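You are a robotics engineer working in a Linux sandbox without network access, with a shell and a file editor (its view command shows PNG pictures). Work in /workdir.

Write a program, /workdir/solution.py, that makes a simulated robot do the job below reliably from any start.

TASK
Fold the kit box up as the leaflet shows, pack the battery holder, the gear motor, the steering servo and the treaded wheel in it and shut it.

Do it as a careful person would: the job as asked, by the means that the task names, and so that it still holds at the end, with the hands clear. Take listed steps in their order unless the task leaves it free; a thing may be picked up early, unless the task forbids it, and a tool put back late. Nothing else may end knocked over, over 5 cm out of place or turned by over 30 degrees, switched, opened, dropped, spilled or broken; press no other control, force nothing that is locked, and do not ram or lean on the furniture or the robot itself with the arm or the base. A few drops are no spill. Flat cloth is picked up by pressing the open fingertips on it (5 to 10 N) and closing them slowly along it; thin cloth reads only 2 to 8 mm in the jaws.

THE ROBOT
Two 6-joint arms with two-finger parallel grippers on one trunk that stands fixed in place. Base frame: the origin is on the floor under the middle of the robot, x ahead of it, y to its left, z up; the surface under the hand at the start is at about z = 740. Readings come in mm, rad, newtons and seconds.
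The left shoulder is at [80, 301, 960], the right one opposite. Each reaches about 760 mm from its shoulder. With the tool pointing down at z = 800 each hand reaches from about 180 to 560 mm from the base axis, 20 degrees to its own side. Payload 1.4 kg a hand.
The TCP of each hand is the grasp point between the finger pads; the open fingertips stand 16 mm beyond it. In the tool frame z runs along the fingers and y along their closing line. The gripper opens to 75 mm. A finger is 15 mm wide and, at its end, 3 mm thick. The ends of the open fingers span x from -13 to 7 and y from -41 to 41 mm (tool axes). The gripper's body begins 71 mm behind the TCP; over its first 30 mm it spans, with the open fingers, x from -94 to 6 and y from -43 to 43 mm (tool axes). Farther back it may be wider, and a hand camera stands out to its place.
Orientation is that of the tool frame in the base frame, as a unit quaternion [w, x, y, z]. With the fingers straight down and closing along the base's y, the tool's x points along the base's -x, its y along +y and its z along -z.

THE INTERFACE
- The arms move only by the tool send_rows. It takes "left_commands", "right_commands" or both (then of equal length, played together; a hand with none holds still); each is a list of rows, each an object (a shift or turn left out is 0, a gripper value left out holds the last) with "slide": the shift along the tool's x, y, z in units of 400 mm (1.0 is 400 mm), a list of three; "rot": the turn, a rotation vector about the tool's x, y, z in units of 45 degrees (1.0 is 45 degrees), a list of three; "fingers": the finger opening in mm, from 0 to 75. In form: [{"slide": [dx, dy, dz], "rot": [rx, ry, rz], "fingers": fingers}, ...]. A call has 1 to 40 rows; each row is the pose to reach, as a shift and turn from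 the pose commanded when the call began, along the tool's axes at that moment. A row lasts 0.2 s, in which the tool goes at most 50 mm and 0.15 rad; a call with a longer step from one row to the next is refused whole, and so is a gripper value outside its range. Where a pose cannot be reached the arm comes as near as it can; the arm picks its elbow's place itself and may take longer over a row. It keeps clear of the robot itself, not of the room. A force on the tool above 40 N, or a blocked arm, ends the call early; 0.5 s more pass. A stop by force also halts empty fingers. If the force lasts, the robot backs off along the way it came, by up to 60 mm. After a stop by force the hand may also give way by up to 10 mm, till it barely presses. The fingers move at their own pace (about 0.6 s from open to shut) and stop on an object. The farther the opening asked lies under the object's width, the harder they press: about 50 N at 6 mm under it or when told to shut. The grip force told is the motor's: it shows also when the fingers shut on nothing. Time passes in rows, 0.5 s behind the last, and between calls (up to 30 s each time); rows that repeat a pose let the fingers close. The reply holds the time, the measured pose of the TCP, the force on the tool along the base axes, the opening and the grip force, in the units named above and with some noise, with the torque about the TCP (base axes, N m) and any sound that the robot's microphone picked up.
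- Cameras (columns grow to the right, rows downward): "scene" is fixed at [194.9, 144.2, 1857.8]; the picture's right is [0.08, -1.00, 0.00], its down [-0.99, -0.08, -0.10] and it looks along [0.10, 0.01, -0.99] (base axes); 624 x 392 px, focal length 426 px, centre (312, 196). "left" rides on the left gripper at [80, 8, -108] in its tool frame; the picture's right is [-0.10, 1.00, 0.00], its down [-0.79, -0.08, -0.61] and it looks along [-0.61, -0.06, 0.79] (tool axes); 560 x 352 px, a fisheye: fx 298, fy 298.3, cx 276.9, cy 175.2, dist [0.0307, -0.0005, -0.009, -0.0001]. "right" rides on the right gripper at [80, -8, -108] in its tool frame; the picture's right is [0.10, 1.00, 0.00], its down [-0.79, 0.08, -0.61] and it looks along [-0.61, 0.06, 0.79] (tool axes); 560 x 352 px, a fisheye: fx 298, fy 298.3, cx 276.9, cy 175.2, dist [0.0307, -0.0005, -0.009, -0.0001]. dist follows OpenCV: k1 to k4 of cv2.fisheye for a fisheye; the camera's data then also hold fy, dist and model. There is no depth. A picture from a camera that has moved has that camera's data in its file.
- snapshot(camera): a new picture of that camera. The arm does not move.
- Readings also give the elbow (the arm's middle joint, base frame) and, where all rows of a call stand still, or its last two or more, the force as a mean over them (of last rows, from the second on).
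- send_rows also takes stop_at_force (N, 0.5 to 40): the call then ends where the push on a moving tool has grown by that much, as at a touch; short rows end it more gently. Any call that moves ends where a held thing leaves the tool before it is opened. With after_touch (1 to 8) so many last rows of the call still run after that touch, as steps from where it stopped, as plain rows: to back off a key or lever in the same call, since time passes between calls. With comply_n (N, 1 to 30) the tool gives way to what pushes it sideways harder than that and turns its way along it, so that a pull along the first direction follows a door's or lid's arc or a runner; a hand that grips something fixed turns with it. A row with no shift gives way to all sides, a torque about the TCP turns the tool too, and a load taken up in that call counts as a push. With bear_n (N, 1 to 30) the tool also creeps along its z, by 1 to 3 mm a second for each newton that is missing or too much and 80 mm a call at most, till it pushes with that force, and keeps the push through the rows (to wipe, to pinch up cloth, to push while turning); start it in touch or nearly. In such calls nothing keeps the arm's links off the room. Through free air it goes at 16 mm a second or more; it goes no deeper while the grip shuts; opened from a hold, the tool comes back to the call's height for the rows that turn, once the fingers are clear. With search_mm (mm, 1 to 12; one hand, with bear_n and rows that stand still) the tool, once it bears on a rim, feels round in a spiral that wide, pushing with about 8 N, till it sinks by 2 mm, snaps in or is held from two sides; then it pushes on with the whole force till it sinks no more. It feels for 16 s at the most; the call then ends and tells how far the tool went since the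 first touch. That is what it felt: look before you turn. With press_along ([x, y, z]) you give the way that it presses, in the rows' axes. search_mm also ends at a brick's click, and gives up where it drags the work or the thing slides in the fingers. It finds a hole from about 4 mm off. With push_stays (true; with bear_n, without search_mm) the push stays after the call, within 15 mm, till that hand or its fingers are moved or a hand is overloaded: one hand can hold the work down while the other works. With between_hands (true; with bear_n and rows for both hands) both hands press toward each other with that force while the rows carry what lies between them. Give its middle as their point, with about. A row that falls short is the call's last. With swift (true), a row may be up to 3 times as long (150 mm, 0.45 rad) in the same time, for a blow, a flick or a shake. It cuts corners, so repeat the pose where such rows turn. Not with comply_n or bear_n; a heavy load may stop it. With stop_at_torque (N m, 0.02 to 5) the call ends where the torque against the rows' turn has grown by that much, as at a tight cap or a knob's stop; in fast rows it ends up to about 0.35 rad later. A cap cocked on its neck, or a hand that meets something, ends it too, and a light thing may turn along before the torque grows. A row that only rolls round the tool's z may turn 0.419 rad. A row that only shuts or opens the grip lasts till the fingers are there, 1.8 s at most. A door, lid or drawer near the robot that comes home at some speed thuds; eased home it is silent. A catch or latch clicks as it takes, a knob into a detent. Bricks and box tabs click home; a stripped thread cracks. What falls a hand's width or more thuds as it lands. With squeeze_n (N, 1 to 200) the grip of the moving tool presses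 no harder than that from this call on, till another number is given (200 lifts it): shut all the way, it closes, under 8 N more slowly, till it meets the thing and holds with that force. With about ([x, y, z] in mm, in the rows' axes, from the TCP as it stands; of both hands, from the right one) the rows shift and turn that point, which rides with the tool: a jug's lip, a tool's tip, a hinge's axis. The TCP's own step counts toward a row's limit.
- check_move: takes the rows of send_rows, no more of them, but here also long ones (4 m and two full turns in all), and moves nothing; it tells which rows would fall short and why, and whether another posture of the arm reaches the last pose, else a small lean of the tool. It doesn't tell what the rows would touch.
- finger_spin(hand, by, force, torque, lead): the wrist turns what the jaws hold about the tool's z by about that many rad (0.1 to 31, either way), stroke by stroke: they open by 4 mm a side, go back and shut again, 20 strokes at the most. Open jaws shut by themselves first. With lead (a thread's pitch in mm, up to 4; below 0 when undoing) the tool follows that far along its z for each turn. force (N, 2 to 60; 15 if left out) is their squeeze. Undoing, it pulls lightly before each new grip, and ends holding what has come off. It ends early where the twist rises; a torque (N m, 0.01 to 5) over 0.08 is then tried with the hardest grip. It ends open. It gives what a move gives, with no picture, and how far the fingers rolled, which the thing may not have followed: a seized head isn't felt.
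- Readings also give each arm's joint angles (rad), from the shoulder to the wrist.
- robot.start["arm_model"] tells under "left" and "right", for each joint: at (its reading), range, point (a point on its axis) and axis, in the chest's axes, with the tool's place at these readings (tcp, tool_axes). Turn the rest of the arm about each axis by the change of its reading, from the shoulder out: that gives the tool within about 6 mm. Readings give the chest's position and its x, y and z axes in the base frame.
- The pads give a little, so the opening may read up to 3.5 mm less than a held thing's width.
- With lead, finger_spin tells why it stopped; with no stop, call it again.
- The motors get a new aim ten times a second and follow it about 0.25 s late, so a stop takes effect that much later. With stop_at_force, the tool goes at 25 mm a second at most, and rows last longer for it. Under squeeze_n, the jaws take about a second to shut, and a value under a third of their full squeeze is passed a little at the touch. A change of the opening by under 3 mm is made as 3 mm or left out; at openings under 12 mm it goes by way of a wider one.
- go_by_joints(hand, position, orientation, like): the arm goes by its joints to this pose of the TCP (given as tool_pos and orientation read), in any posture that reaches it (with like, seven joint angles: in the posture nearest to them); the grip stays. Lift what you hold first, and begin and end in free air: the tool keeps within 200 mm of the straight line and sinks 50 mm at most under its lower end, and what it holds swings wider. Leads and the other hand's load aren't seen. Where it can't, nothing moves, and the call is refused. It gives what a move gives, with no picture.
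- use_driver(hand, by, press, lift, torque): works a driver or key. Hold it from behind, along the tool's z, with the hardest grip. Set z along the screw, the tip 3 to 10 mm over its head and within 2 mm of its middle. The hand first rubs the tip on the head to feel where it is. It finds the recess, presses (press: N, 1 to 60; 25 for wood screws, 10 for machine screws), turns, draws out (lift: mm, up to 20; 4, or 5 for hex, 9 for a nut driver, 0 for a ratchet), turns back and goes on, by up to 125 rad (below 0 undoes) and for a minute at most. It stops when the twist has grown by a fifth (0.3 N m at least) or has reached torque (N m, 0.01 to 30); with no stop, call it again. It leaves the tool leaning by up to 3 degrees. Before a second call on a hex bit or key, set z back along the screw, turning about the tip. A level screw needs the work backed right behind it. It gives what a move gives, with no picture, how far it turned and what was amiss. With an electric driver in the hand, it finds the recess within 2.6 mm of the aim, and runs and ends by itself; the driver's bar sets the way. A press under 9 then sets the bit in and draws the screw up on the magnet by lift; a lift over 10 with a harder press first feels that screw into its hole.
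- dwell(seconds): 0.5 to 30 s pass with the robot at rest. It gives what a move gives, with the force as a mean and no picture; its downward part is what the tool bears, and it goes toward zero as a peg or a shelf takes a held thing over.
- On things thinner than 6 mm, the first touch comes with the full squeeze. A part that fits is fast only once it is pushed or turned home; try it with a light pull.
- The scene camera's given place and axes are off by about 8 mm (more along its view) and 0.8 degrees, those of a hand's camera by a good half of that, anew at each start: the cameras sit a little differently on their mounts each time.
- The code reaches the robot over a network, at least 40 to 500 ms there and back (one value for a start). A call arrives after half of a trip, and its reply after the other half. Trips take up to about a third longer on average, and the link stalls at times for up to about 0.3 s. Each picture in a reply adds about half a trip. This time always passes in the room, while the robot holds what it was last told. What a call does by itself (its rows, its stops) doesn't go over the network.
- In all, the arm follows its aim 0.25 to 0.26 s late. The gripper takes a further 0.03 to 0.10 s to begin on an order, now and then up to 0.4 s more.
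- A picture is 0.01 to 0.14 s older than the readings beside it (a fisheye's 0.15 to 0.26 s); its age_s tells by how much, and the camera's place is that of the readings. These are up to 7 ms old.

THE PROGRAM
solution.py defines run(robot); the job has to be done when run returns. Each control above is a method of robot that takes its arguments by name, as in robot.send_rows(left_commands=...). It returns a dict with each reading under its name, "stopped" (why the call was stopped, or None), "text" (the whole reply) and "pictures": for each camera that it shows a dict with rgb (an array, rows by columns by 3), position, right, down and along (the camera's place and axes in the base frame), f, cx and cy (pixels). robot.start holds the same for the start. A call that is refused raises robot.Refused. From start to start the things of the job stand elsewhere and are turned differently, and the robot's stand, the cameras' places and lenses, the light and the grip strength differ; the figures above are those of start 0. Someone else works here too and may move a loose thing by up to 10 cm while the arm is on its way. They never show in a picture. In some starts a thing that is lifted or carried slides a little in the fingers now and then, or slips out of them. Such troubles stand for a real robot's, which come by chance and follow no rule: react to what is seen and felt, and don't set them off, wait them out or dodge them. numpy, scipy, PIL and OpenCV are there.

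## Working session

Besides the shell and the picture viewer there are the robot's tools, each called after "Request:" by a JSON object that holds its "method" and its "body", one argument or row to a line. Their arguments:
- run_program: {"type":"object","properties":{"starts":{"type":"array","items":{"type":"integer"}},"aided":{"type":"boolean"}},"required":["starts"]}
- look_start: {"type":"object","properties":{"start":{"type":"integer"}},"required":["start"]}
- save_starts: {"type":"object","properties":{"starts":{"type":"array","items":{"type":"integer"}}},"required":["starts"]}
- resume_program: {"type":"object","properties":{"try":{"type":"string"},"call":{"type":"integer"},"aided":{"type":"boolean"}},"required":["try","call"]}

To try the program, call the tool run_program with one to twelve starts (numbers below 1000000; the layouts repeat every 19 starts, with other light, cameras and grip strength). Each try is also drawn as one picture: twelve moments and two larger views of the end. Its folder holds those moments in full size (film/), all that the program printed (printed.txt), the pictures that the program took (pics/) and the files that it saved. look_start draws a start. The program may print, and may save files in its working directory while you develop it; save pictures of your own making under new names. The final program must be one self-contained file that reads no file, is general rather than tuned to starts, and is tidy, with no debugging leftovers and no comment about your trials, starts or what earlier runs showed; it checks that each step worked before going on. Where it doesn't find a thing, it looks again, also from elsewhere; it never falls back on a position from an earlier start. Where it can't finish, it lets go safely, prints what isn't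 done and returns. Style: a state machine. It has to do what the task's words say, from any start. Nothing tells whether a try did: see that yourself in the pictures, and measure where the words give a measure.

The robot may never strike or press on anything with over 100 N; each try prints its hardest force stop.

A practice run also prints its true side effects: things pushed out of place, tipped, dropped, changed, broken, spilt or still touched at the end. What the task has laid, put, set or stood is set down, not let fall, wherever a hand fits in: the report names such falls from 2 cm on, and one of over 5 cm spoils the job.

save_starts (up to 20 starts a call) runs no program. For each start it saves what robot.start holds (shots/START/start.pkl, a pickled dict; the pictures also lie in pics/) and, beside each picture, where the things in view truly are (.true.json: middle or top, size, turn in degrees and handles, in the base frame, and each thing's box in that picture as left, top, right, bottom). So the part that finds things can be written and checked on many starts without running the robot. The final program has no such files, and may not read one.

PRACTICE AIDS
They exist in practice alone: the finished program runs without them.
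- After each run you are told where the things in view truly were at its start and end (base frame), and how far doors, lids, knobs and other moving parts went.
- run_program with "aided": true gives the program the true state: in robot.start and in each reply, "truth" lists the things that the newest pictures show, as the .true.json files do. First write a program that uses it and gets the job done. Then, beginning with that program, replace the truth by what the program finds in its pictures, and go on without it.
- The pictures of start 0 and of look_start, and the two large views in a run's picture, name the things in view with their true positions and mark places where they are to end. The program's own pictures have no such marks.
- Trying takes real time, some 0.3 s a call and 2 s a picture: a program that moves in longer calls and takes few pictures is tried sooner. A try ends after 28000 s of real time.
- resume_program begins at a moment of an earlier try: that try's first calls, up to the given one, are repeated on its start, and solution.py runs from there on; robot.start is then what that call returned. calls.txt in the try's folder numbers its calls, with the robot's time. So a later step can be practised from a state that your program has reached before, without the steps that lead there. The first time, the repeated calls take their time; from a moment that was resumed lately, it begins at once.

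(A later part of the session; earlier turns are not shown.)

```bash
cd /workdir && cat src/30_vision.py src/35_table.py
```

```text
# ---------------------------------------------------------------- seeing

def sample(image, uv):
    uv = uv.astype('f4').reshape(len(uv), -1, 2)
    return cv2.remap(image, uv[..., 0], uv[..., 1], cv2.INTER_LINEAR, borderMode=cv2.BORDER_REPLICATE)


class View:
    """A picture with its camera; p and R place the camera in whatever frame the caller works in."""

    def __init__(self, pic):
        self.rgb = np.asarray(pic['rgb'])
        self.p = np.array(pic['position'], float)
        u, _, v = np.linalg.svd(np.array([pic['right'], pic['down'], pic['along']]).T)
        self.R = u @ v
        self.f = np.array([pic['f'], pic.get('fy', pic['f'])])
        self.c = np.array([pic['cx'], pic['cy']])
        self.k = pic.get('dist')
        self.hidden = np.ones(self.rgb.shape[:2], 'u1')
        self.hidden[3:-3, 3:-3] = 0

    def project(self, points):
        ray = (points - self.p) @ self.R
        if self.k is None:
            return ray[..., :2] / np.maximum(ray[..., 2:], 1) * self.f + self.c
        r = norm(ray[..., :2]) + 1e-9
        t = np.minimum(np.arctan2(r, ray[..., 2]), 1.5)
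        d = t * np.polyval([*self.k[::-1], 1], t * t)
        return ray[..., :2] * (d / r)[..., None] * self.f + self.c

    def hide(self, corners, margin=4):
        """Marks the pixels that a convex body covers."""
        corners = np.array(corners, float)
        dense = np.vstack([(corners[:, None] * a + corners * (1 - a)).reshape(-1, 3) for a in (.25, .5)])
        dense = dense[(dense - self.p) @ self.R[:, 2] > 5]
        if len(dense) > 2:
            hull = cv2.convexHull(self.project(dense).round().astype('i4'))
            cv2.fillConvexPoly(self.hidden, hull, 1)
            cv2.polylines(self.hidden, [hull], True, 1, 2 * margin)

    @cached_property
    def solid(self):
        """0 in narrow dark gaps such as the floor's slots, 1 elsewhere."""
        red = cv2.GaussianBlur(self.rgb[..., 0].astype('f4'), (0, 0), .6) + 5
        return np.clip((red / cv2.morphologyEx(red, cv2.MORPH_CLOSE, np.ones((23, 23))) - .5) / .4, 0, 1)

    @cached_property
    def card(self):
        """How much each pixel looks like brown card rather than the grey table, 0 to 1."""
        rgb = cv2.GaussianBlur(self.rgb.astype('f4'), (0, 0), .7)
        warmth = (rgb[..., 0] - rgb[..., 2]) / (rgb.sum(2) + 20)
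        seen = warmth[self.hidden == 0]
        low, high = -.02, .18
        for _ in range(4):
            mid = (low + high) / 2
            low, high = np.median(np.r_[seen[seen < mid], low]), np.median(np.r_[seen[seen >= mid], high])
            if high - low < .09:
                low, high = (high - .16, high) if mid > .08 else (low, low + .16)
        warm = np.clip((warmth - low) / (high - low), 0, 1)
        lit = np.percentile(np.r_[rgb[..., 0][(warm > .5) & (self.hidden == 0)], 100], 70)
        return (warm * np.clip(rgb[..., 0] / lit * 6 - .8, 0, 1)).astype('f4')

    def normals(self, place, points, outward):
        """Outward normals, in the picture, of edges through these points."""
        mid = self.project(place(points))
        along = self.project(place(points + np.cross(UP, outward))) - mid
        normal = along[:, ::-1] * [1, -1] / (norm(along)[:, None] + 1e-9)
        return normal * np.sign(((self.project(place(points + outward)) - mid) * normal).sum(1))[:, None]

    def outline(self, angles, with_slots):
        """The edges of the box model that show well: its rim against the background, and the slots."""
        normal = self.normals(lambda points: folded(angles, points), RIM, RIM_OUT)
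        faces = [folded(angles, RIM + UP * z) for z in (-1.5, 1.5)]
        lower, upper = pixels = [self.project(face) for face in faces]
        on_top = ((upper - lower) * normal).sum(1, keepdims=True) > 0
        uv = np.where(on_top, upper, lower)
        mask, cover = np.zeros_like(self.hidden), self.hidden.copy()
        for i in range(len(NAMES)):
            for face in pixels:
                for image in (mask, cover) if faces[1][RIM_PANEL == i, 2].max() > 10 else (mask,):
                    cv2.fillPoly(image, [(face[RIM_PANEL == i] * 8).round().astype('i4')], 1, shift=3)
        beyond = uv[:, None] + normal[:, None] * np.array([2, 4, 7])[:, None]
        ok = RIM_OUT.any(1) & ~sample(mask, beyond).any(1) & ~sample(self.hidden, uv).any(1)
        slots = SLOT_RIM + 1.5 * UP
        shown = SLOT_OUT.any(1) & ~sample(cover, self.project(slots)).any(1) & (norm(slots - self.p) < 260) & with_slots
        flat = np.vstack([(RIM + np.where(on_top, 1.5, -1.5) * UP)[ok], slots[shown]])
        normal = np.vstack([normal[ok], self.normals(np.array, slots, SLOT_OUT)[shown]])
        owner = np.r_[RIM_PANEL[ok], np.zeros(shown.sum(), int)]
        return flat, owner, normal, np.arange(len(flat)) >= ok.sum(), mask


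EDGE_BIAS = .3      # pixels by which blur makes the card look smaller
Fit = namedtuple('Fit', 'p R move spread angles doubt agreeing share mismatch')


def fit_box(view, angles, doubt, pivot, prior, reach, first_move):
    """Moves the camera (in the box frame) and the doubted creases till the model's outline lies on the card's.

    A move is a shift and a turn about the pivot; prior is its covariance; reach is how many pixels to search.
    """
    angles, free = dict(angles), list(doubt)
    p0, R0, a0 = view.p, view.R, np.array([angles[n] for n in free])
    stiffness = np.linalg.inv(block_diag(prior, *[d * d for d in doubt.values()]))
    x = np.r_[first_move, np.zeros(len(free))]

    def place(x):
        Q = rot(x[3:6])
        view.p, view.R = pivot + Q @ (p0 - pivot) + x[:3], Q @ R0
        angles.update(zip(free, a0 + x[6:]))

    def misfit(x):
        place(x)
        return ((view.project(folded(angles, flat, owner)) - target) * normal).sum(1)

    for width in [w for w in (40, 32, 24, 16, 10, 8, 6, 4, 3) if w <= reach]:
        flat, owner, normal, is_slot, mask = view.outline(angles, width <= 10)
        if len(flat) < 15:
            return Fit(p0, R0, x[:6], prior, angles, doubt, 0, 0., np.inf)
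        uv = view.project(folded(angles, flat, owner))
        offsets = np.arange(-width, width + .1, .5)
        line = uv[:, None] + normal[:, None] * offsets[:, None]
        gap = normal[:, None] * (1 + width / 12)
        drop = np.where(is_slot[:, None], *[sample(image, line - gap) - sample(image, line + gap)
                                            for image in (view.solid, view.card)]) * (1 - sample(view.hidden, line))
        best = (drop - np.abs(offsets) * .2 / width).argmax(1)
        near = np.maximum(drop - .15, 1e-6) * (np.abs(offsets - offsets[best, None]) <= 2)
        target = uv + normal * ((near * offsets).sum(1) / near.sum(1) + EDGE_BIAS)[:, None]
        found = drop.max(1) > .3
        e = misfit(x)
        J = np.array([(misfit(x + d * .05) - e) / .05 for d in np.eye(len(x))]).T
        dx = np.zeros(len(x))
        for scale in (1, .5, .3, .2, .2):
            w = found / (1 + ((e + J @ dx) / (width * scale)) ** 2) / max(1.5, width * scale) ** 2
            spread = np.linalg.inv(J.T * w @ J + stiffness)
            dx = -spread @ (J.T * w @ e + stiffness @ x)
        x = x + dx
    good = found & (np.abs(misfit(x)) < 1.5)
    mismatch = np.count_nonzero(((view.card > .5) != mask) & (view.hidden == 0))
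    doubt = dict(zip(free, np.maximum(np.sqrt(np.diag(spread))[6:], 2)))
    return Fit(view.p, view.R, x[:6], spread[:6, :6], angles, doubt, int(good.sum()), good.mean(), mismatch)


def find_fingertip(grey, guess):
    """Pixel of the apex of the dark finger that points up near the guess."""
    k = 4
    corner = np.maximum(guess.round().astype(int) - 40, 0)
    patch = cv2.resize(grey[corner[1]:corner[1] + 100, corner[0]:corner[0] + 80], None, fx=k, fy=k,
                       interpolation=cv2.INTER_CUBIC)
    level = (np.median(patch[:25 * k]) + np.percentile(patch[-10 * k:], 15)) / 2
    for _ in range(2):
        labels = cv2.connectedComponents((patch < level).astype('u1'))[1]
        rows, cols = np.nonzero(labels == np.bincount(labels[-1], minlength=2)[1:].argmax() + 1)
        if not len(rows) or not 5 * k <= rows.min() < 90 * k:
            return None
        top = rows.min()
        mid = cols[rows < top + 2 * k].mean()
        level = (np.median(patch[top - 5 * k:top - 2 * k, int(mid)]) + patch[top + 5 * k, int(mid)]) / 2
    return corner + np.array([mid + .5, top]) / k - .5


def fit_mount(view, opening):
    """Shift (mm) and turn (degrees) of a hand camera, given in the tool frame, that put the fingertips right."""
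    tips = np.array([[6.5, s * (opening / 2 + 1.3), 15] for s in (-1, 1)])
    grey = cv2.GaussianBlur(view.rgb.astype('f4').mean(2), (0, 0), .6)
    seen = [find_fingertip(grey, uv) for uv in view.project(tips)]
    if any(uv is None for uv in seen):
        return None
    p0, R0 = view.p, view.R

    def misfit(x):
        view.p, view.R = p0 + x[:3], rot(x[3:]) @ R0
        return np.r_[(view.project(tips) - seen).ravel() / .4, x[:3] / 4, x[3:] / .4]

    result = least_squares(misfit, np.zeros(6))
    view.p, view.R = p0, R0
    return result.x if result.cost < 11 else None


def hand_bodies(opening):
    """Corners of the fingers and the gripper's body in the tool frame."""
    finger = [(7, 0, 16), (7, 3, 16), (-4, 0, 16), (-4, 3, 16), (-41, 0, -16), (-41, 11, -16), (-60, 0, -30),
              (7, 0, -58), (7, 24, -58), (-60, 26, -58), (-60, 0, -58)]
    body = [(x, y, z) for x, z in ((-96, -38), (6, -66), (6, -100), (-96, -100)) for y in (-60, 60)]
    return [np.array([(x, s * (y + opening / 2), z) for x, y, z in finger]) for s in (-1, 1)] + [np.array(body)]


# ---------------------------------------------------------------- the table and the parts

TABLE_HEIGHT, CELL = 740., 4.
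GRID = np.stack(np.meshgrid(np.arange(152, 880, CELL), np.arange(-780, 780, CELL), TABLE_HEIGHT, indexing='ij'), -1)[:, :, 0]


def ramp(value, none, full):
    return np.clip((value - none) / (full - none), 0, 1).astype('f4')


class Colours:
    """How much each pixel of a view, placed in the base frame, has each colour; the table's own grey is the measure."""

    def __init__(self, view):
        self.view, self.cells = view, view.project(GRID)
        r, g, b = np.log(cv2.GaussianBlur(view.rgb.astype('f4'), (0, 0), .7) + 6).transpose(2, 0, 1)
        tone = np.dstack([g, r - g, g - b])
        seen = sample(tone, self.cells)[(sample(view.hidden, self.cells) == 0) & (norm(GRID[..., :2] - [420, 0]) < 480)
                                        & (abs(GRID[..., 0] - 430) < 200)]
        grey = seen[(seen[:, 0] > 3.9) & (abs(seen[:, 1] + .15) < .2) & (abs(seen[:, 2]) < .25)]
        tone -= np.median(np.vstack([grey, [[4.8, -.1, 0]] * 30]), 0)
        light, red, yellow = tone.transpose(2, 0, 1)
        tint = cv2.GaussianBlur(tone[..., 1:], (0, 0), 1.5)
        self.maps = {
            'table': ramp(norm(tint), .09, .05) * ramp(light, -1, -.8) * ramp(light, .5, .35),
            'card': ramp(red, .15, .25) * ramp(red - yellow, .3, .15) * ramp(yellow, .2, .3) * ramp(yellow, .95, .75),
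            'black': ramp(light, -.45, -.95) * ramp(abs(yellow), .6, .35),
            'yellow': ramp(yellow - red / 2, .35, .75),
            'blue': ramp(yellow, -.2, -.6),
            'red': ramp(red - yellow, .25, .6)}

    def from_above(self, colour):
        return sample(self.maps[colour] * (1 - self.view.hidden), self.cells)


def block(x0, x1, y0, y1, z0=0., z1=18.5):
    return np.array(list(product((x0, x1), (y0, y1), (z0, z1))), float)


def drum(radius, z0=0., z1=18.):
    return np.array([(radius * cosd(a), radius * sind(a), z) for a in range(0, 360, 24) for z in (z0, z1)])


# Each kind has the colour to search for, and marks: colours that fill bodies, and how far they have to stand out.
Kind = namedtuple('Kind', 'name length width colour marks')
KINDS = [
    Kind('battery holder', 64, 32, 'black', [(['black', 'red'], [block(-32, 32, -16, 16)], .5),
                                            (['red'], [block(-25, -17, -4, 4, 18)], .08)]),
    Kind('gear motor', 65, 22, 'yellow', [(['yellow'], [block(-4.5, 32.5, -11, 11)], .5),
                                         (['black'], [block(-32.5, -27, -10, 10, 1, 17)], .05)]),
    Kind('steering servo', 54, 37, 'blue', [(['blue'], [block(-20, 20, -17.5, 17.5), block(-27, 27, 9, 11.5)], .45)]),
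    Kind('treaded wheel', 50, 50, 'yellow', [(['black', 'yellow'], [drum(25)], .5), (['yellow'], [drum(17, 17)], .25)]),
]
Sighting = namedtuple('Sighting', 'at yaw score')


def contrasts(colours, kind, pose, base):
    """How far each mark stands out from its surroundings, if the part lies at this pose (x, y, yaw)."""
    view, R, at = colours.view, rot(UP * pose[2]), vec(*pose[:2], base)
    corners = view.project(block(-45, 45, -45, 45) + at)
    low = np.maximum(corners.min(0).astype(int), 0)
    window = tuple(slice(a, max(a + 1, b)) for a, b in zip(low[::-1], corners.max(0).astype(int)[::-1]))
    shown, found = 1. - view.hidden[window], []

    def cover(bodies):
        mask = np.zeros(shown.shape, 'u1')
        for body in bodies if shown.size else ():
            hull = cv2.convexHull(((view.project(body @ R.T + at) - low) * 16).astype('i4'))
            cv2.fillConvexPoly(mask, hull, 255, cv2.LINE_AA, 4)
        return mask / 255

    for names, bodies, _ in kind.marks:
        colour = np.minimum(sum(colours.maps[name][window] for name in names), 1)
        inside = cover(bodies)
        rim = cover([b + (b - b.mean(0)) / np.ptp(b, axis=0) * [10, 10, 0] for b in bodies]) - inside
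        if (inside * shown).sum() < .7 * inside.sum() + 1:
            return np.zeros(len(kind.marks))
        found.append(np.subtract(*[(colour * mask * shown).sum() / ((mask * shown).sum() + 1e-6) for mask in (inside, rim)]))
    return np.array(found)


def fit_part(colours, kind, seed, base):
    weights = [1, .25][:len(kind.marks)]

    def score(pose):
        return contrasts(colours, kind, pose, base) @ weights

    def climb(pose, sizes):
        best = score(pose)
        for size in sizes:
            for move in np.vstack([np.eye(3), -np.eye(3)]) * [size, size, 2.5 * size]:
                while (value := score(pose + move)) > best:
                    pose, best = pose + move, value
        return pose

    middle = kind.marks[0][1][0].mean(0)
    starts = [climb(vec(*(seed - rot(UP * yaw) @ middle)[:2], yaw), [4]) for yaw in range(0, 360, 30)]
    pose = max((climb(pose, [3, 1.5, .7, .4]) for pose in sorted(starts, key=score)[-3:]), key=score)
    if all(contrasts(colours, kind, pose, base) > [least for _, _, least in kind.marks]):
        return Sighting(vec(*pose[:2], base), pose[2], score(pose))


def find_part(colours, kind, near=None, within=np.inf, base=TABLE_HEIGHT):
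    """The best sighting of a part in a view, or None."""
    mask = cv2.morphologyEx((colours.from_above(kind.colour) > .4).astype('u1'), cv2.MORPH_CLOSE, np.ones((3, 3)))
    _, _, stats, centres = cv2.connectedComponentsWithStats(mask)
    sightings = []
    for area, (column, row) in zip(stats[1:, cv2.CC_STAT_AREA] * CELL ** 2, centres[1:]):
        seed = GRID[round(row), round(column)]
        seed = seed + (colours.view.p - seed) * (base + 12 - seed[2]) / (colours.view.p[2] - seed[2])
        if 400 < area < 6000 and (near is None or norm((seed - near)[:2]) < within):
            sightings.append(fit_part(colours, kind, seed, base))
    return max(filter(None, sightings), key=lambda s: s.score, default=None)
```

```bash
cd /workdir && cat src/40_arm.py src/45_place.py
```

```text
# ---------------------------------------------------------------- moving

JOINTS = [0, 1, 3, 4, 5, 6]
STIFFNESS = vec(80, 80, 80, 10, 10, 10) * 1000      # N mm per rad
FRICTION_LAG = np.radians([.25, .6, .4, .3, .4, .3])
USUAL_POSTURE = vec(.6, .8, 1.6, .75, 1.57, 0)
FINGERTIPS = vec(1, 0, 16)
OPEN, FULL_SQUEEZE = 75, 200
# Balls round the hand (x, y, z, radius in the tool frame); the first four ride on the fingers.
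HAND_BALLS = np.array([[1, 2, 10, 6], [1, -2, 10, 6], [-10, 6, -42, 19], [-10, -6, -42, 19],
                       [-70, 30, -80, 22], [-70, -30, -80, 22], [-10, 28, -90, 22], [-10, -28, -90, 22],
                       [95, 0, -112, 22], [37, 0, -111, 12], [-46, 0, -132, 35.]])
BALL_SPREAD = np.outer([.5, -.5, .5, -.5] + [0] * 7, Y)
RADII = np.r_[HAND_BALLS[:, 3], 48, 59, 35, 35]     # with the wrist and the forearm
PLATE_FRONT, PLATE_HEIGHT = 170, 810                # the plate that both arms stand on

Row = namedtuple('Row', 'aim lag command load fingers')


class Chain:
    """Kinematics of one arm."""

    def __init__(self, model, chest):
        self.home, self.limits = np.array(model['at'])[JOINTS], np.array(model['range'])[JOINTS]
        self.points, axes = np.array(model['point'])[JOINTS] + chest, np.array(model['axis'])[JOINTS]
        self.axes = axes / norm(axes)[:, None]
        self.tcp, self.tool = np.array(model['tcp']) + chest, nearest_rotation(model['tool_axes'])

    def forward(self, q):
        """Place and axes of the tool, then a point and the axis of each joint."""
        R, t, points, axes = np.eye(3), np.zeros(3), [], []
        for point, axis, angle in zip(self.points, self.axes, np.degrees(q - self.home)):
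            points.append(R @ point + t)
            axes.append(R @ axis)
            Q = rot(axis * angle)
            t, R = t + R @ (point - Q @ point), R @ Q
        return R @ self.tcp + t, R @ self.tool, np.array(points), np.array(axes)

    def jacobian(self, q, point=None):
        p, _, points, axes = self.forward(q)
        return np.vstack([np.cross(axes, (p if point is None else point) - points).T, axes.T])

    def margin(self, q):
        return min((q - self.limits[:, 0]).min(), (self.limits[:, 1] - q).min())

    def inverse(self, p, R, q):
        scale = np.repeat([1 / 200, 1], 3)
        for _ in range(40):
            p1, R1, points, axes = self.forward(q)
            miss = np.r_[p - p1, np.radians(unrot(R @ R1.T))] * scale
            if miss @ miss < 1e-8:
                return q
            J = np.vstack([np.cross(axes, p1 - points).T, axes.T]) * scale[:, None]
            dq = np.linalg.solve(J.T @ J + 1e-4 * np.eye(6), J.T @ miss)
            q = q + dq * min(1, .4 / np.abs(dq).max())
        raise NoWay('a pose is out of reach')


class Arm:
    """Plans rows for one soft arm. They lead the aim by the joints' friction and by the load that is wanted."""
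    carrying = False

    def __init__(self, rig, name, start):
        self.rig, self.box, self.name = rig, rig.box, name
        self.chain = Chain(start['arm_model'][name], np.array(start['chest position']))
        self.assume(np.zeros(9))
        self.read(start)
        self.commanded = self.reading
        self.sent = Row(self.q, np.zeros(6), self.q, np.zeros(6), OPEN)
        self.rows = []
        self.sag, self.friction = np.zeros(6), FRICTION_LAG
        self.point, self.squeeze = FINGERTIPS, FULL_SQUEEZE
        view, (p, R) = View(start['pictures'][name]), self.reading
        self.mount = R.T @ (view.p - p), R.T @ view.R
        self.mount_fits = []

    def assume(self, errors):
        """Sets the hidden errors: an offset for each joint (degrees) and the tool's shift in the usual posture."""
        self.errors, self.joint_error, self.twist = errors, np.radians(errors[:6]), np.eye(3)
        self.shift = errors[6:] - self.chain.jacobian(USUAL_POSTURE)[:3] @ self.joint_error

    def read(self, reply):
        w, x, y, z = reply[self.name + '_orientation']
        self.reading = np.array(reply[self.name + '_tool_pos']), Rotation.from_quat([x, y, z, w]).as_matrix()
        self.q = self.chain.inverse(*self.reading, np.array(reply[self.name + '_joint angles'])[JOINTS])
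        self.opening = reply[self.name + '_opening']

    @property
    def other(self):
        return next(arm for arm in self.rig.arms if arm is not self)

    @property
    def last(self):
        return self.rows[-1] if self.rows else self.sent

    def world_pose(self, q):
        """Where the tool truly is at these joint readings."""
        p, R = self.chain.forward(q + self.joint_error)[:2]
        return p + self.shift, self.twist @ R

    def pose(self, q=None):
        """The working point and the tool's axes in the box frame, as measured or at the given joint readings."""
        p, R = self.world_pose(self.q if q is None else q)
        turn = self.box.axes.T @ R * [1, self.box.mirror, 1]
        return self.box.from_world(p) + turn @ self.point, turn

    @property
    def tip(self):
        return self.pose()[0]

    @property
    def aim(self):
        return self.pose(self.last.aim)[0]

    def solve(self, tip, turn, near=None):
        """Joint readings that bring the working point to a pose in the box frame."""
        p = self.box.to_world(tip - turn @ self.point) - self.shift
        R = self.twist.T @ self.box.axes @ turn * [1, self.box.mirror, 1]
        if near is None:
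            bearing = np.arctan2(*(p - self.chain.points[0])[1::-1])
            roll = (bearing - np.arctan2(-R[1, 0], -R[0, 0]) + np.pi) % (2 * np.pi) - np.pi
            near = np.r_[bearing * self.chain.axes[0, 2], USUAL_POSTURE[1:5], roll * self.chain.axes[0, 2]]
        q = self.chain.inverse(p, R, near + self.joint_error) - self.joint_error
        if self.chain.margin(q) < .02:
            raise NoWay('a pose is beyond the joints of the %s arm' % self.name)
        return q

    def reaches(self, tip, turn, fingers=0):
        """Whether the arm has room to spare at this pose, so that it can also push there."""
        try:
            q = self.solve(tip, turn)
        except NoWay:
            return False
        return self.chain.margin(q) > .08 and self.off_plate(self.balls(q, fingers)) > 15

    @staticmethod
    def off_plate(balls):
        return (norm(np.maximum([balls[:, 0] - PLATE_FRONT, abs(balls[:, 2] - PLATE_HEIGHT) - 20], 0).T) - RADII).min()

    def balls(self, q, fingers=0):
        p, R, joints, _ = self.chain.forward(q)
        forearm = [joints[3] + (joints[2] - joints[3]) * share for share in (0, .25, .5)]
        return np.vstack([p + (HAND_BALLS[:, :3] + BALL_SPREAD * fingers) @ R.T, joints[4], *forearm])

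    def clearance(self, row):
        """Room between this arm and the rest of the robot, the less of what is aimed at and what is commanded."""
        gaps, other = [], self.other.last
        for q, other_q in (row.aim, other.aim), (row.command, other.command):
            mine, theirs = self.balls(q, row.fingers), self.other.balls(other_q, other.fingers)
            gaps += [(norm(mine[:, None] - theirs) - RADII[:, None] - RADII).min(), self.off_plate(mine)]
        return min(gaps)

    def add(self, aim, load, fingers):
        """Queues the command that should bring the joints to these readings under this load."""
        last = self.last
        p, R = self.chain.forward(aim)[:2]
        lag = np.clip(last.lag + (aim - last.aim) * 4 / FRICTION_LAG, -1, 1)
        give = load @ self.chain.jacobian(aim, p + R @ (self.point * [1, self.box.mirror, 1])) / STIFFNESS
        command = np.clip(aim + lag * self.friction + self.sag + give, *(self.chain.limits + [.01, -.01]).T)
        row = Row(aim, lag, command, load, fingers)
        room = self.clearance(row)
        if room < 0 and room < self.clearance(last):
            raise NoWay('the %s arm would meet the robot' % self.name)
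        self.rows += self.bridge(last.command, row)

    def bridge(self, command, row):
        """As many rows as it takes to get from a command to a row."""
        (p0, R0), (p1, R1) = self.chain.forward(command)[:2], self.chain.forward(row.command)[:2]
        count = int(max(norm(p1 - p0) / 45, norm(unrot(R1 @ R0.T)) / 7.7)) + 1
        return [row._replace(command=command + (row.command - command) * (i + 1) / count) for i in range(count)]

    def to(self, tip=None, turn=None, push=NOTHING, torque=NOTHING, fingers=None, step=30):
        """Queues a straight move, during which the load on the working point changes to the one given."""
        first = self.last
        tip0, turn0 = self.pose(first.aim)
        shift = NOTHING if tip is None else tip - tip0
        swing = NOTHING if turn is None else unrot(turn @ turn0.T)
        load = np.r_[self.box.axes @ push, self.box.axes @ torque * self.box.mirror] - first.load
        spread = 0 if fingers is None else fingers - first.fingers
        count = max(norm(shift) / step, norm(shift) / 42 + norm(swing) / 6.3 + norm(load / [4, 4, 8, 1e3, 1e3, 1e3]))
        count = max(1, int(np.ceil(count - 1e-3)))
        for share in np.arange(1, count + 1) / count:
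            aim = self.solve(tip0 + shift * share, rot(swing * share) @ turn0, self.last.aim)
            self.add(aim, first.load + load * share, first.fingers + spread * share)
        return self

    def by(self, shift, **how):
        return self.to(self.aim + shift, **how)

    def wait(self, rows, fingers=None):
        self.rows += [self.last if fingers is None else self.last._replace(fingers=fingers)] * rows
        return self

    def encode(self, rows):
        (p0, R0), poses = self.commanded, [self.chain.forward(row.command)[:2] for row in rows]
        return [dict(slide=(R0.T @ (p - p0) / 400).tolist(), rot=(unrot(R0.T @ R) / 45).tolist(),
                     fingers=float(np.clip(row.fingers, 0, OPEN))) for row, (p, R) in zip(rows, poses)]

    def go(self, squeeze=None):
        self.squeeze = squeeze or self.squeeze
        self.rig.play()
        return self

    def sweep(self, goal, fingers):
        """Queues a move by the joints, which has to stay clear of the table and the box."""
        start = self.last.aim
        card = self.box.to_world(folded(self.box.angles))
        for share in steps(0, 1, min(1, 32 / (norm(self.balls(goal) - self.balls(start)).max() + 1))):
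            q = start + (goal - start) * share
            balls = self.balls(q + self.joint_error, fingers) + self.shift
            if min(np.r_[norm(balls[:, None] - card).min(1) - RADII, balls[:, 2] - RADII - self.box.origin[2] - 22]) < 12:
                raise NoWay('the %s hand would brush the box' % self.name)
            self.add(q, np.zeros(6), fingers)

    def travel(self, tip, turn, fingers=None, above=70):
        """Queues the way to a pose: up, across and down, as low as is free."""
        fingers = self.last.fingers if fingers is None else fingers
        start, kept = self.aim, list(self.rows)
        for height in range(above, 280, 35):
            try:
                if start[2] < height:
                    self.to(vec(*start[:2], height))
                self.sweep(self.solve(vec(*tip[:2], max(height, tip[2])), turn), fingers)
                return self.to(tip)
            except NoWay as why:
                self.rows, failure = list(kept), why
        raise failure

    def anchor(self):
        """Takes the fingers to be at their aim: under load the joint readings drift though the fingertips stay."""
        (p, R), (p1, R1) = self.world_pose(self.q), self.world_pose(self.sent.aim)
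        self.shift, self.twist = self.shift + p1 - p, R1 @ R.T @ self.twist
        self.sent = self.sent._replace(aim=self.q)

    def follow(self, way, marks, size, within=5., tries=3):
        """Follows way(value) = (place, axes, push, opening); at each mark it mends the push till the hand is there."""
        extra = NOTHING
        for first, mark in zip(marks, marks[1:]):
            for values in [steps(first, mark, size)] + [[mark]] * (tries - 1):
                for tip, turn, push, fingers in map(way, values):
                    self.to(tip, turn, push + extra, fingers=fingers)
                self.go()
                p, R = self.chain.forward(self.q)[:2]
                J = self.box.axes.T @ self.chain.jacobian(self.q, p + R @ self.point)[:3]
                extra = extra + 1.3 * np.linalg.solve(J / STIFFNESS @ J.T + 2 * np.eye(3), self.aim - self.tip)
                extra = np.clip(extra, -8, 8)
                if norm(self.aim - self.tip) < within:
                    break
            if norm(self.aim - self.tip) > within + 10:
                raise Trouble('the %s hand is held up' % self.name)
        return self

    def arrive(self):
        """Plays the queue, which ends in free air, and learns from the miss how the joints sag and stick."""
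        if self.rows:
            self.wait(1).go()
            miss = np.clip(self.sent.aim - self.q, -.01, .01) * (abs(self.sent.lag) > .9)
            self.sag, self.friction = self.sag + miss * .25, np.maximum(self.friction + miss * self.sent.lag * .25, 0)
        return self

    def settle(self, within=1.8):
        """Arrives, and goes again while the hand is off to one side."""
        for _ in range(3):
            goal = self.arrive().sent
            if norm((self.tip - self.aim)[:2]) < within:
                break
            self.sent = goal._replace(aim=self.q)
            self.add(goal.aim, goal.load, goal.fingers)
        return self


class Rig:
    """The robot with its cameras. A Kalman filter tracks the box's place and the hidden errors of both arms."""
    heard = ''

    def __init__(self, robot):
        self.robot, self.box = robot, Box()
        self.arms = [Arm(self, name, robot.start) for name in ('left', 'right')]
        self.spread = np.diag(np.r_[15, 15, 1.5, 2, [.7, 1, 1.5, 3, 1.5, 1.5, 6, 6, 4] * 2] ** 2.)

    @property
    def rear(self):
        """The arm on the lid's side."""
        return self.arms[self.box.mirror < 0]

    @property
    def fore(self):
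        return self.rear.other

    def play(self):
        """Sends the queued rows of both arms together."""
        while any(arm.rows for arm in self.arms):
            count = min(40, max(len(arm.rows) for arm in self.arms))
            batch = {arm: (arm.rows + [arm.last] * count)[:count] for arm in self.arms if arm.rows}
            reply = self.robot.send_rows(squeeze_n=min(arm.squeeze for arm in batch),
                                         **{arm.name + '_commands': arm.encode(rows) for arm, rows in batch.items()})
            self.heard += reply['text']
            fell_short = 'out of reach' in reply['text'] or 'would meet' in reply['text']
            for arm, rows in batch.items():
                arm.read(reply)
                arm.rows, arm.sent = arm.rows[count:], rows[-1]
                arm.commanded = arm.reading if reply['stopped'] or fell_short else arm.chain.forward(arm.sent.command)[:2]
                if 'left the tool' in (reply['stopped'] or '') and not arm.carrying:
                    # Card that gives way in the fingers reads like a thing that was lost.
                    row = min(count, max(1, int(re.search(r'row (\d+)', reply['text'] + ' row 40')[1])))
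                    arm.rows = arm.bridge(arm.q, rows[row - 1]) + rows[row:] + arm.rows
                elif reply['stopped'] or fell_short:
                    arm.rows, arm.sent = [], Row(arm.q, np.zeros(6), arm.q, np.zeros(6), arm.sent.fingers)
                    fell_short = True
            if fell_short:
                raise Trouble('a move was cut short')

    def hand_view(self, arm):
        """A new picture from a hand, placed in the box frame, with both arms masked."""
        arm.arrive().assume(arm.errors)
        view = View(self.robot.snapshot(camera=arm.name)['pictures'][arm.name])
        view.p, view.R = arm.mount
        if arm.opening > OPEN - 2 and len(arm.mount_fits) < 9:
            fix = fit_mount(view, OPEN)
            arm.mount_fits += [] if fix is None else [fix]
        fix = np.median(arm.mount_fits or [np.zeros(6)], 0)
        view.p, view.R = view.mount = view.p + fix[:3], rot(fix[3:]) @ view.R
        for body in hand_bodies(arm.opening):
            view.hide(body)
        p, R = arm.world_pose(arm.q)
        view.p, view.R = p + R @ view.p, R @ view.R
        p, R = arm.other.world_pose(arm.other.q)
        for body in hand_bodies(arm.other.opening):
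            view.hide(p + body @ R.T, 8)
        for centre, radius in zip(arm.other.balls(arm.other.q)[8:], RADII[8:]):
            view.hide(centre + np.vstack([np.eye(3), -np.eye(3)]) * radius * 1.3, 8)
        view.p, view.R = self.box.from_world(view.p), self.box.axes.T @ view.R
        return view

    def stirred(self, shift=6., turn=2.):
        """Notes that the box may have been pushed by about this much."""
        self.spread[[0, 1, 3], [0, 1, 3]] += vec(shift, shift, turn) ** 2

    def sensitivity(self, arm):
        """How the tool's pose in the box frame depends on the filter's state."""
        box, J = self.box, arm.chain.jacobian(arm.q)
        H, first = np.zeros((6, 22)), 4 + 9 * self.arms.index(arm)
        H[:3, :3] = -np.eye(3)
        H[:, 3] = -np.r_[np.radians(np.cross(UP, arm.world_pose(arm.q)[0] - box.origin)), UP]
        H[:, first:first + 6] = np.vstack([np.radians(J - arm.chain.jacobian(USUAL_POSTURE))[:3], J[3:]])
        H[:3, first + 6:first + 9] = np.eye(3)
        return block_diag(box.axes, box.axes * box.mirror).T @ H

    def look(self, arm, *guesses):
        """Measures the box from a hand. Guesses are other crease angles that it may have."""
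        view = self.hand_view(arm)
        box, H, camera = self.box, self.sensitivity(arm), (view.p, view.R)
        pivot = box.from_world(arm.world_pose(arm.q)[0])
        wide = np.diag([25, 25, 0, 0, 0, 12])[[0, 1, 2, 5]]
        for reach, moves in ((24, np.zeros((1, 6))), (40, np.vstack([wide, -wide]))):
            prior = H @ self.spread @ H.T + np.diag(np.repeat([2., .6], 3) ** 2)
            fits = []
            for guess, move in product(({}, *guesses), moves):
                view.p, view.R = camera
                fits.append(fit_box(view, {**box.angles, **guess}, box.doubt, pivot, prior, reach, move))
            fit = min(fits, key=lambda f: f.mismatch)
            if fit.share > .7:
                break
            self.stirred(20, 8)
        self.seen = view, fit
        if fit.share < .5 or fit.agreeing < 25:
            raise Trouble('the box does not look as it should')
        view.p, view.R, box.angles, box.doubt = fit.p, fit.R, fit.angles, fit.doubt
        gain = self.spread @ H.T @ np.linalg.inv(prior)
        change, self.spread = gain @ fit.move, self.spread - gain @ (prior - fit.spread) @ gain.T
        box.origin, box.yaw = box.origin + change[:3], box.yaw + change[3]
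        for each, errors in zip(self.arms, change[4:].reshape(2, 9)):
            each.assume(each.errors + errors)
        (p, R), seen = arm.world_pose(arm.q), box.axes @ fit.R @ view.mount[1].T
        arm.shift, arm.twist = arm.shift + box.to_world(fit.p) - seen @ view.mount[0] - p, seen @ R.T
        return view


# ---------------------------------------------------------------- placing the box

MIDDLE = vec(0, 70, 0)      # of the blank


def facing(yaw):
    """Tool axes with the fingers down; at 0 they close along y and the camera is on the robot's side."""
    return rot(UP * yaw) @ DOWN


def hold_down(arm, at, turn, press, bias=NOTHING, fingers=OPEN):
    """Sets the open fingers on flat card and leaves them pressing on it."""
    arm.point = FINGERTIPS
    arm.travel(vec(*at, 14), turn, fingers).settle(4).by(-11 * UP, step=6).to(push=bias - press * UP).go()


def lift_off(arm):
    arm.to().by(70 * UP).go()


def park(arm):
    """Takes an arm out to its own side, where it hides little from the scene camera."""
    box, side = arm.box, np.sign(arm.chain.points[0, 1])
    arm.point = FINGERTIPS
    arm.travel(box.from_world(vec(250, 400 * side, 920)), box.axes.T @ facing(20 * side) * [1, box.mirror, 1]).go()


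def drag(rig, goal):
    """Presses the shut fingers of both hands on flat card and slides the box to a place (x, y, yaw)."""
    box = rig.box
    swing = (goal[2] - box.yaw) * box.mirror
    shift = box.from_world(vec(*goal[:2], box.origin[2])) + rot(UP * swing) @ MIDDLE - MIDDLE

    def way(spot, share):
        return rot(UP * swing * share) @ (vec(*spot, 3) - MIDDLE) + MIDDLE + shift * share

    def hold(arm, spots):
        for tilt, spot in product((0, 20, 35), spots):
            outward = (way(spot, .5) - box.from_world(arm.chain.points[0])) * [1, 1, 0]
            turn = rot(np.cross(outward, UP) / norm(outward) * tilt) @ facing(0)
            if all(arm.reaches(way(spot, share), turn) for share in (0, .5, 1)):
                return spot, turn
        raise NoWay('the %s hand cannot slide the box there' % arm.name)

    rear, fore = rig.rear, rig.fore
    holds = {rear: hold(rear, product((0, 60, -60), (260, 200, 150))), fore: hold(fore, product((-30, -60, 10), (-35, 20)))}
    for arm, (spot, turn) in holds.items():
        arm.travel(way(spot, 0) + 70 * UP, turn, fingers=OPEN)
        rig.look(arm)
    for arm, (spot, turn) in holds.items():
        arm.to(way(spot, 0) + 12 * UP, fingers=0).by(-12 * UP, step=6).to(push=-10 * UP)
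    rig.play()
    for share in steps(0, 1, 14 / (norm(shift) + abs(swing) * 3.5)):
        for arm, (spot, turn) in holds.items():
            speed = (way(spot, share) - way(spot, share - .01)) * 100
            ahead = speed / max(norm(speed), 15)
            arm.to(way(spot, share) + 9 * ahead, push=4.3 * ahead - 10 * UP)
        for arm in holds:
            arm.wait(len(arm.other.rows) - len(arm.rows))
    for arm in holds:
        arm.wait(2).to(push=-8 * UP).to().by(70 * UP).wait(1, fingers=OPEN)
    rig.play()
    box.origin[:2], box.yaw = goal[:2], goal[2]
    rig.stirred(8, 3)
    rig.look(fore)
```

```bash
cd /workdir && cat src/50_fold.py src/60_lid.py
```

```text
# ---------------------------------------------------------------- creasing

LEANING = rot(X * -38) @ facing(-90)


class Crease:
    """A panel that hinges on card which lies on the table."""

    def __init__(self, box, name, at, out, length, yaw):
        self.box, self.name, self.length, self.turn = box, name, length, facing(yaw)
        self.hinge, self.out, self.axis = vec(*at, 1.5), out, np.cross(out, UP)

    @property
    def angle(self):
        return self.box.angles[self.name]

    def ray(self, angle):
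        return self.out * cosd(angle) + UP * sind(angle)

    def edge(self, angle, radius=None):
        """A point of the panel's outer face."""
        return self.hinge + (radius or self.length) * self.ray(angle) + 1.5 * self.ray(angle - 90)


class Pinch:
    """Bends a panel with one hand: one finger stands on the card and holds it down, the other draws the edge in.

    The hand rolls over its standing finger so that the edge never has to slip on the other finger's pad.
    """

    def __init__(self, arm, crease, most_tilt):
        self.arm, self.crease, self.most_tilt = arm, crease, most_tilt
        self.start = max(crease.angle, 0)
        height = crease.edge(self.start)[2]
        self.depth = deepest = height - min(2, height / 3)
        for _ in range(4):
            self.first_tilt = np.degrees(np.arcsin((height - self.depth - 3) / OPEN))
            reach = crease.ray(self.first_tilt) * (OPEN - 5)
            self.foot = (self.finger(self.start, self.first_tilt) - reach) * [1, 1, 0] + 3 * UP
            self.depth = min(deepest, max(10, crease.length - norm(self.foot - crease.hinge) * sind(most_tilt - 2)))

    def finger(self, angle, tilt):
        """Place of the drawing fingertip."""
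        return self.crease.edge(angle) + self.crease.ray(max(tilt - 90, angle - 180)) * self.depth

    def shape(self, angle):
        """Tilt and opening of the hand when the panel stands at this angle."""
        out = self.crease.out
        span = self.crease.edge(angle) - self.foot
        tilt = atand(span[2], span @ out) - np.degrees(np.arcsin(min(1, self.depth / norm(span))))
        span = self.finger(angle, tilt if norm(span) > self.depth * 1.2 else 0) - self.foot
        return atand(span[2], span @ out), norm(span)

    def pose(self, tilt, opening, lift=0):
        crease = self.crease
        return self.foot + crease.ray(tilt) * opening / 2 + UP * lift, rot(crease.axis * tilt) @ crease.turn

    def lean(self, tilt, opening, carried=0., draw=0., **how):
        """Queues a move with the hand pressing down; carried is the part of that which the drawing finger bears."""
        crease, press = self.crease, 24 + tilt / 10
        torque = crease.axis * ((press / 2 - carried) * opening * cosd(tilt))
        return self.arm.to(*self.pose(tilt, opening), -press * UP - draw * crease.out, torque, **how)

    def survey(self):
        """A pose from which the camera, swung outward, sees how high the edge stands."""
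        crease = self.crease
        tip = crease.hinge + crease.out * (crease.length - 20) + UP * (crease.edge(self.start)[2] + 25)
        return tip, rot(np.cross(crease.turn[:, 0], crease.out) * 30) @ crease.turn

    def bend(self, limit):
        """Bends the panel as far as the hand may tilt, and tells how far that is."""
        arm, tilt, reached = self.arm, self.first_tilt, self.start
        on_table, ahead = 6 * (self.depth < 6), 10 if self.start < 35 else 3
        squeeze = 13 if self.start < 20 else 18
        arm.to(*self.pose(tilt, OPEN, self.depth + 18)).to(*self.pose(tilt, OPEN, 8), step=12).settle().by(-8 * UP, step=4)
        self.lean(tilt, OPEN, on_table).go()
        arm.anchor()
        self.lean(tilt, OPEN, on_table, 4).wait(1, OPEN - 5 - ahead).go(squeeze)
        for angle in steps(self.start, limit, 5):
            if self.shape(angle)[0] > self.most_tilt + 1:
                break
            reached = angle
            self.roll_to(angle, 5, ahead)
        arm.wait(25 if reached > 140 else 0).go(squeeze)
        for angle in steps(reached, min(reached - 10, 100), 15):
            tilt = self.roll_to(angle, 0, -2)
        self.lean(tilt, OPEN, fingers=OPEN, step=5).go()
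        arm.to().by(UP * (25 + OPEN / 2 * sind(tilt)), turn=self.crease.turn).go(FULL_SQUEEZE)
        return reached

    def roll_to(self, angle, draw, ahead):
        tilt, opening = self.shape(angle)
        carried = np.interp(angle, [self.start, self.start + 10, 105, 150], [0, -5, -3, 10 if draw else 0])
        self.lean(tilt, opening, carried, draw, fingers=max(12, opening - ahead))
        return tilt


def crease_in_stages(rig, arm, crease, wanted, tries=5, most_tilt=40, limit=155):
    box = rig.box
    arm.point = FINGERTIPS
    guesses = []
    for _ in range(tries + 1):
        arm.travel(*Pinch(arm, crease, most_tilt).survey(), fingers=OPEN)
        rig.look(arm, *guesses)
        checkpoint(rig, crease.name)
        before = crease.angle
        if before > wanted or _ == tries:
            return
        end = Pinch(arm, crease, most_tilt).bend(limit)
        after = sprung_back(end)
        box.expect({crease.name: after}, 12)
        guesses = [{crease.name: before}, {crease.name: (before + after) / 2}]
        rig.stirred()


def turn_ear(rig, arm, name, first):
    """Takes an ear by its faces and twists it right round, so that it springs back to square."""
    box = rig.box
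    side, (x, y), (_, way), _ = PANELS[name]
    far = np.sign(x)
    arm.point = FINGERTIPS

    def hand(angle):
        R, t = panel_frames({side: 85, name: angle})[name]
        along, down = R[:, 1] * way * far, R[:, 0] * -far
        return R @ vec(far * 117, y + way * (41 + far * 4), 1.5) + t, np.c_[along, np.cross(down, along), down]

    tip, turn = hand(first)
    arm.travel(tip + 45 * UP, turn, fingers=OPEN, above=90)
    rig.look(arm)
    arm.to(hand(0)[0] + 30 * UP).settle(3).by(-30 * UP).to(fingers=30).to(tip, fingers=14).go()
    arm.wait(1, fingers=0).go()
    for angle in [*steps(first, 171, 6), *[171] * 35, *steps(171, 95, 6)]:
        arm.to(*hand(angle))
    arm.go()
    arm.wait(1, fingers=20).by(40 * UP).go()
    box.expect({name: 88}, 3)
    rig.stirred(3, 1)


def lift_front(rig, arm):
    """Slips one finger under the edge of the inner wall and lifts it till the front wall stays ajar."""
    crease = Crease(rig.box, 'front', (-20, -81.6), -Y, 79.5, 0)
    arm.point = FINGERTIPS

    def hand(angle):
        tilt = np.interp(angle, [0, 95], [-55, -25])
        push = crease.ray(angle + 90) * np.interp(angle, [5, 20], [0, 3])
        return crease.edge(angle) - crease.ray(tilt) * OPEN / 2, rot(crease.axis * tilt) @ crease.turn, push, OPEN

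    tip, turn = hand(5)[:2]
    arm.travel(tip - 25 * Y, turn, fingers=OPEN, above=110).settle(3).follow(hand, [5, 50, 90], 7)
    arm.to(*hand(70)[:2]).to(*hand(45)[:2])
    rig.box.expect({'front': 43, 'inner': 24})


def crease_top(rig, arm):
    """Grips the inner wall and the narrow top together and twists them over, so that the top's lower crease bends."""
    crease = Crease(rig.box, 'front', (-20, -81.6), -Y, 47.9, 0)

    def hand(front, top, press=0):
        tip = crease.hinge + crease.ray(front) * crease.length + crease.ray(front + top) * 4
        return tip, rot(crease.axis * (front + top - 90)) @ rot(Y * -15) @ crease.turn, -press * crease.ray(front)

    arm.to(*hand(50, 0))
    rig.look(arm)
    arm.to(*hand(50, 0), fingers=30).to(*hand(55, 0), fingers=14).settle()
    arm.wait(1, fingers=0).go()
    arm.to(*hand(65, 0)).go()
    checkpoint(rig, 'deep')
    lift_off(arm.other); hold_down(arm.other, (0, 235), LEANING, 25, -4 * Y)
    for front, top, press in (65, 15, 10), (65, 40, 10), (60, 70, 10), (55, 90, 10), (50, 108, 10), (50, 80, 5), (50, 55, 0):
        arm.to(*hand(front, top, press)).go()
    arm.wait(1, fingers=25).by(crease.ray(105) * 65).go()
    rig.box.expect({'front': 45, 'top': 55, 'inner': 3})


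# The outer fingertip's height, the hand's tilt, its opening and its downward push as it rolls the inner wall in.
FRONT_ROLL = np.array([(35, -42, OPEN, 0), (35, -42, 48, 0), (35, -20, 40, 2), (31, -3, 34, 3), (19, 6, 27, 3)])


def roll_front(rig, arm):
    """Raises the front wall on one finger, rolls the inner wall over the ears with the other and pinches it home."""
    crease = Crease(rig.box, 'front', (-25, -81.6), -Y, 56, 0)
    arm.point = FINGERTIPS

    def hand(finger, tilt, opening, push):
        return finger - crease.ray(tilt) * opening / 2, rot(crease.axis * tilt) @ crease.turn, push, opening

    def raising(angle):
        finger = crease.edge(angle) - crease.ray(max(angle, 48)) * 21
        return hand(finger, -42, OPEN, crease.ray(angle + 90) * (1 + angle / 25))

    def rolling(stage):
        height, tilt, opening, down = (np.interp(stage, range(len(FRONT_ROLL)), column) for column in FRONT_ROLL.T)
        return hand(vec(-25, -85, height), tilt, opening, vec(0, 3, -down))

    tip, turn = raising(crease.angle)[:2]
    arm.travel(tip - 12 * Y, turn, fingers=OPEN, above=110)
    rig.look(arm)
    arm.follow(raising, [crease.angle, 84], 7, 10)
    arm.follow(rolling, range(len(FRONT_ROLL)), .25, 12, 3)
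    for _ in range(6):
        opening = arm.opening
        arm.to(*hand(vec(-25, -85, 19), 6, opening, NOTHING)[:2], fingers=opening + 4).wait(1, fingers=0)
        for tilt in steps(6, -1, 2):
            arm.to(*hand(vec(-25, -83, 19), tilt, max(10, opening - 8), NOTHING)[:2])
        arm.wait(1).go()
        if arm.opening < 10.5:
            break
    checkpoint(rig, 'pinched')


def seat_tabs(rig, arm):
    """Lets the lightly pinching fingers slip down the front wall; they drag the inner wall's tabs into their slots."""
    arm.wait(2).go(13)
    for press in 12, 18, 22, 26:
        if rig.heard.count('click') < 2:
            arm.to(push=-press * UP).wait(3).go()
    arm.to().wait(1, fingers=30).by(60 * UP).go(FULL_SQUEEZE)
    rig.box.expect(dict.fromkeys(('side-', 'side+', 'front ear-', 'front ear+', 'front', 'top', 'inner'), 90.), .1)

# ---------------------------------------------------------------- the lid

def ray(angle):
    return vec(0, cosd(angle), sind(angle))


def pitched(tilt):
    """Tool axes with the hand leaning toward the box's front by this angle."""
    return rot(X * tilt) @ DOWN


def on_lid(back, lid, along=153.):
    """A point on the lid's middle line; along is measured from its hinge."""
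    return vec(0, 81.6, 1.5) + ray(back) * 47.9 + ray(back + lid) * along


def between(table, stage):
    return [np.interp(stage, range(len(table)), column) for column in zip(*table)]


# The angles of the back wall, the lid and the flap, and the pull along the lid.
LID_LIFT = [(0, 0, 75, 0), (12, 14, 64, 2), (42, 14, 24, 6), (68, 2, 10, 3), (14, 0, 76, 0)]


def lift_lid(rig, arm):
    """Pulls the lid up by its flap, so that the back wall's crease gives and the lid stays off the table."""
    arm.point = FINGERTIPS

    def hand(stage):
        back, lid, flap, pull = between(LID_LIFT, stage)
        return on_lid(back, lid) + ray(back + lid + flap) * 13, pitched(back + lid + flap - 90), ray(back + lid + 15) * pull, 0

    tip, turn = hand(0)[:2]
    arm.travel(tip + vec(0, 20, 45), turn, fingers=50)
    rig.look(arm)
    hold_down(arm.other, (0, 0), pitched(30), 25, -2 * Y, fingers=0)
    arm.to(tip + 10 * Y).to(tip, fingers=12, step=4).wait(2, fingers=0).go()
    arm.follow(hand, range(len(LID_LIFT)), .15, 8, 2)
    arm.wait(2, fingers=40).by(45 * UP).go()
    rig.box.expect({'back': 16, 'lid': -2, 'flap': 45})


# The angles of the back wall and the lid, the leading fingertip's place along the lid, the tilt, push and opening.
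UNDER_LID = [(0, 5, 135, -52, 0, 0), (15, 45, 128, -48, 1, 0), (35, 40, 105, -48, 1, 0)]
BACK_UP = UNDER_LID + [(45, 35, 50, -50, 2, 0), (60, 28, 10, -50, 3, 0), (91, 28, 4, -45, 5, 0)]
LID_OVER = UNDER_LID + [(84, 18, 90, -40, 2, 0), (86, 45, 75, -32, 2.5, 40), (87, 70, 66, -30, 2.5, OPEN)]


def push_lid(arm, path):
    """Gets under the lid's end and pushes the lid from behind."""
    arm.point = FINGERTIPS

    def hand(stage):
        back, lid, along, tilt, push, opening = between(path, stage)
        finger = on_lid(back, lid, along) + ray(back + lid - 90) * 2
        return finger + ray(tilt) * (opening / 2 + 2), pitched(tilt), ray(back + lid + 75) * push, opening

    tip, turn = hand(0)[:2]
    arm.travel(tip + 75 * Y, turn, fingers=0, above=120).to(tip).go()
    arm.follow(hand, [0, 3, 5], .15, 3)


def raise_back(rig, arm):
    """Pushes the back wall up against the ears; it then springs back halfway."""
    push_lid(arm, BACK_UP)
    arm.wait(15).to(vec(0, 130, 45), pitched(-52)).to(vec(0, 290, 45)).go()
    rig.box.expect({'back': 41, 'lid': 0})


def lower_lid(rig):
    """One hand stops the box from sliding, the other pushes the lid over till the flap hangs above the front wall."""
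    rig.fore.point = FINGERTIPS
    rig.fore.travel(vec(0, -100, 33), pitched(60), fingers=0).to(vec(0, -83, 33), step=8)
    push_lid(rig.rear, LID_OVER)
    rig.box.expect({'back': 90, 'lid': 65}, 4)


def tuck_flap(rig):
    """The fore hand bends the flap in by its edge and takes it down behind the front wall; the other backs the box."""
    rear, fore, box = rig.rear, rig.fore, rig.box

    def hand(slope, flap, push=0):
        finger = on_lid(90, slope - 90) + ray(slope + flap) * 31 + ray(slope + flap - 90) * 1.5
        return finger + ray(48) * 18, pitched(48), push * Y, 36

    def tucking(stage):
        return hand(*between([(slope, 66, 0), (157, 88, 2.5), (158, 110, 3), (169, 103, 3)], stage))

    fore.by(-50 * Y).to(hand(156, 45)[0] + ray(120) * 45, pitched(48), fingers=36)
    rig.stirred(5, 1)
    rig.look(fore)
    slope = box.angles['back'] + box.angles['lid']
    fore.to(hand(slope, 45)[0] + ray(120) * 18).settle(2).to(tucking(0)[0], step=6).go()
    stop = vec(0, 84, 43) + ray(-58) * 25
    rear.by(vec(0, 15, 12)).to(stop + vec(0, 25, 12), pitched(-58), fingers=48).to(stop + 7 * UP, step=8).settle(3)
    rear.by(-7 * UP).to(push=vec(0, -2, -12)).go()
    fore.follow(tucking, [0, 1], .2, 4)
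    box.expect({'lid': 67, 'flap': 80})
    rig.stirred(5, 1)
    rig.look(fore)
    fore.follow(tucking, [1, 2, 2.5], .15, 4).follow(tucking, [2.5, 3], .15, 8, 1)
    fore.to(fore.tip - ray(48) * 18 + ray(20) * 18, pitched(20), push=vec(0, 2, -3)).go()
    fore.to(fore.tip + ray(20) * 18 - ray(0) * 18, pitched(0), push=-1.5 * UP).by(vec(0, -8, 8)).by(25 * UP).go()
    box.expect({'back': 88, 'lid': 86, 'flap': 92}, 3)
    checkpoint(rig, 'tucked')


def press_lid(rig):
    rear, fore = rig.rear, rig.fore
    fore.to(vec(0, -52, 85), pitched(15), fingers=0).to(vec(0, -52, 48), push=-4 * UP, step=6).to(push=-9 * UP).wait(20).go()
    rear.to().by(vec(0, 15, 10)).by(60 * UP).go()
    fore.to().by(10 * UP, step=3).by(70 * UP).go()
    rig.box.expect({'back': 88, 'lid': 93, 'flap': 85}, 3)
```

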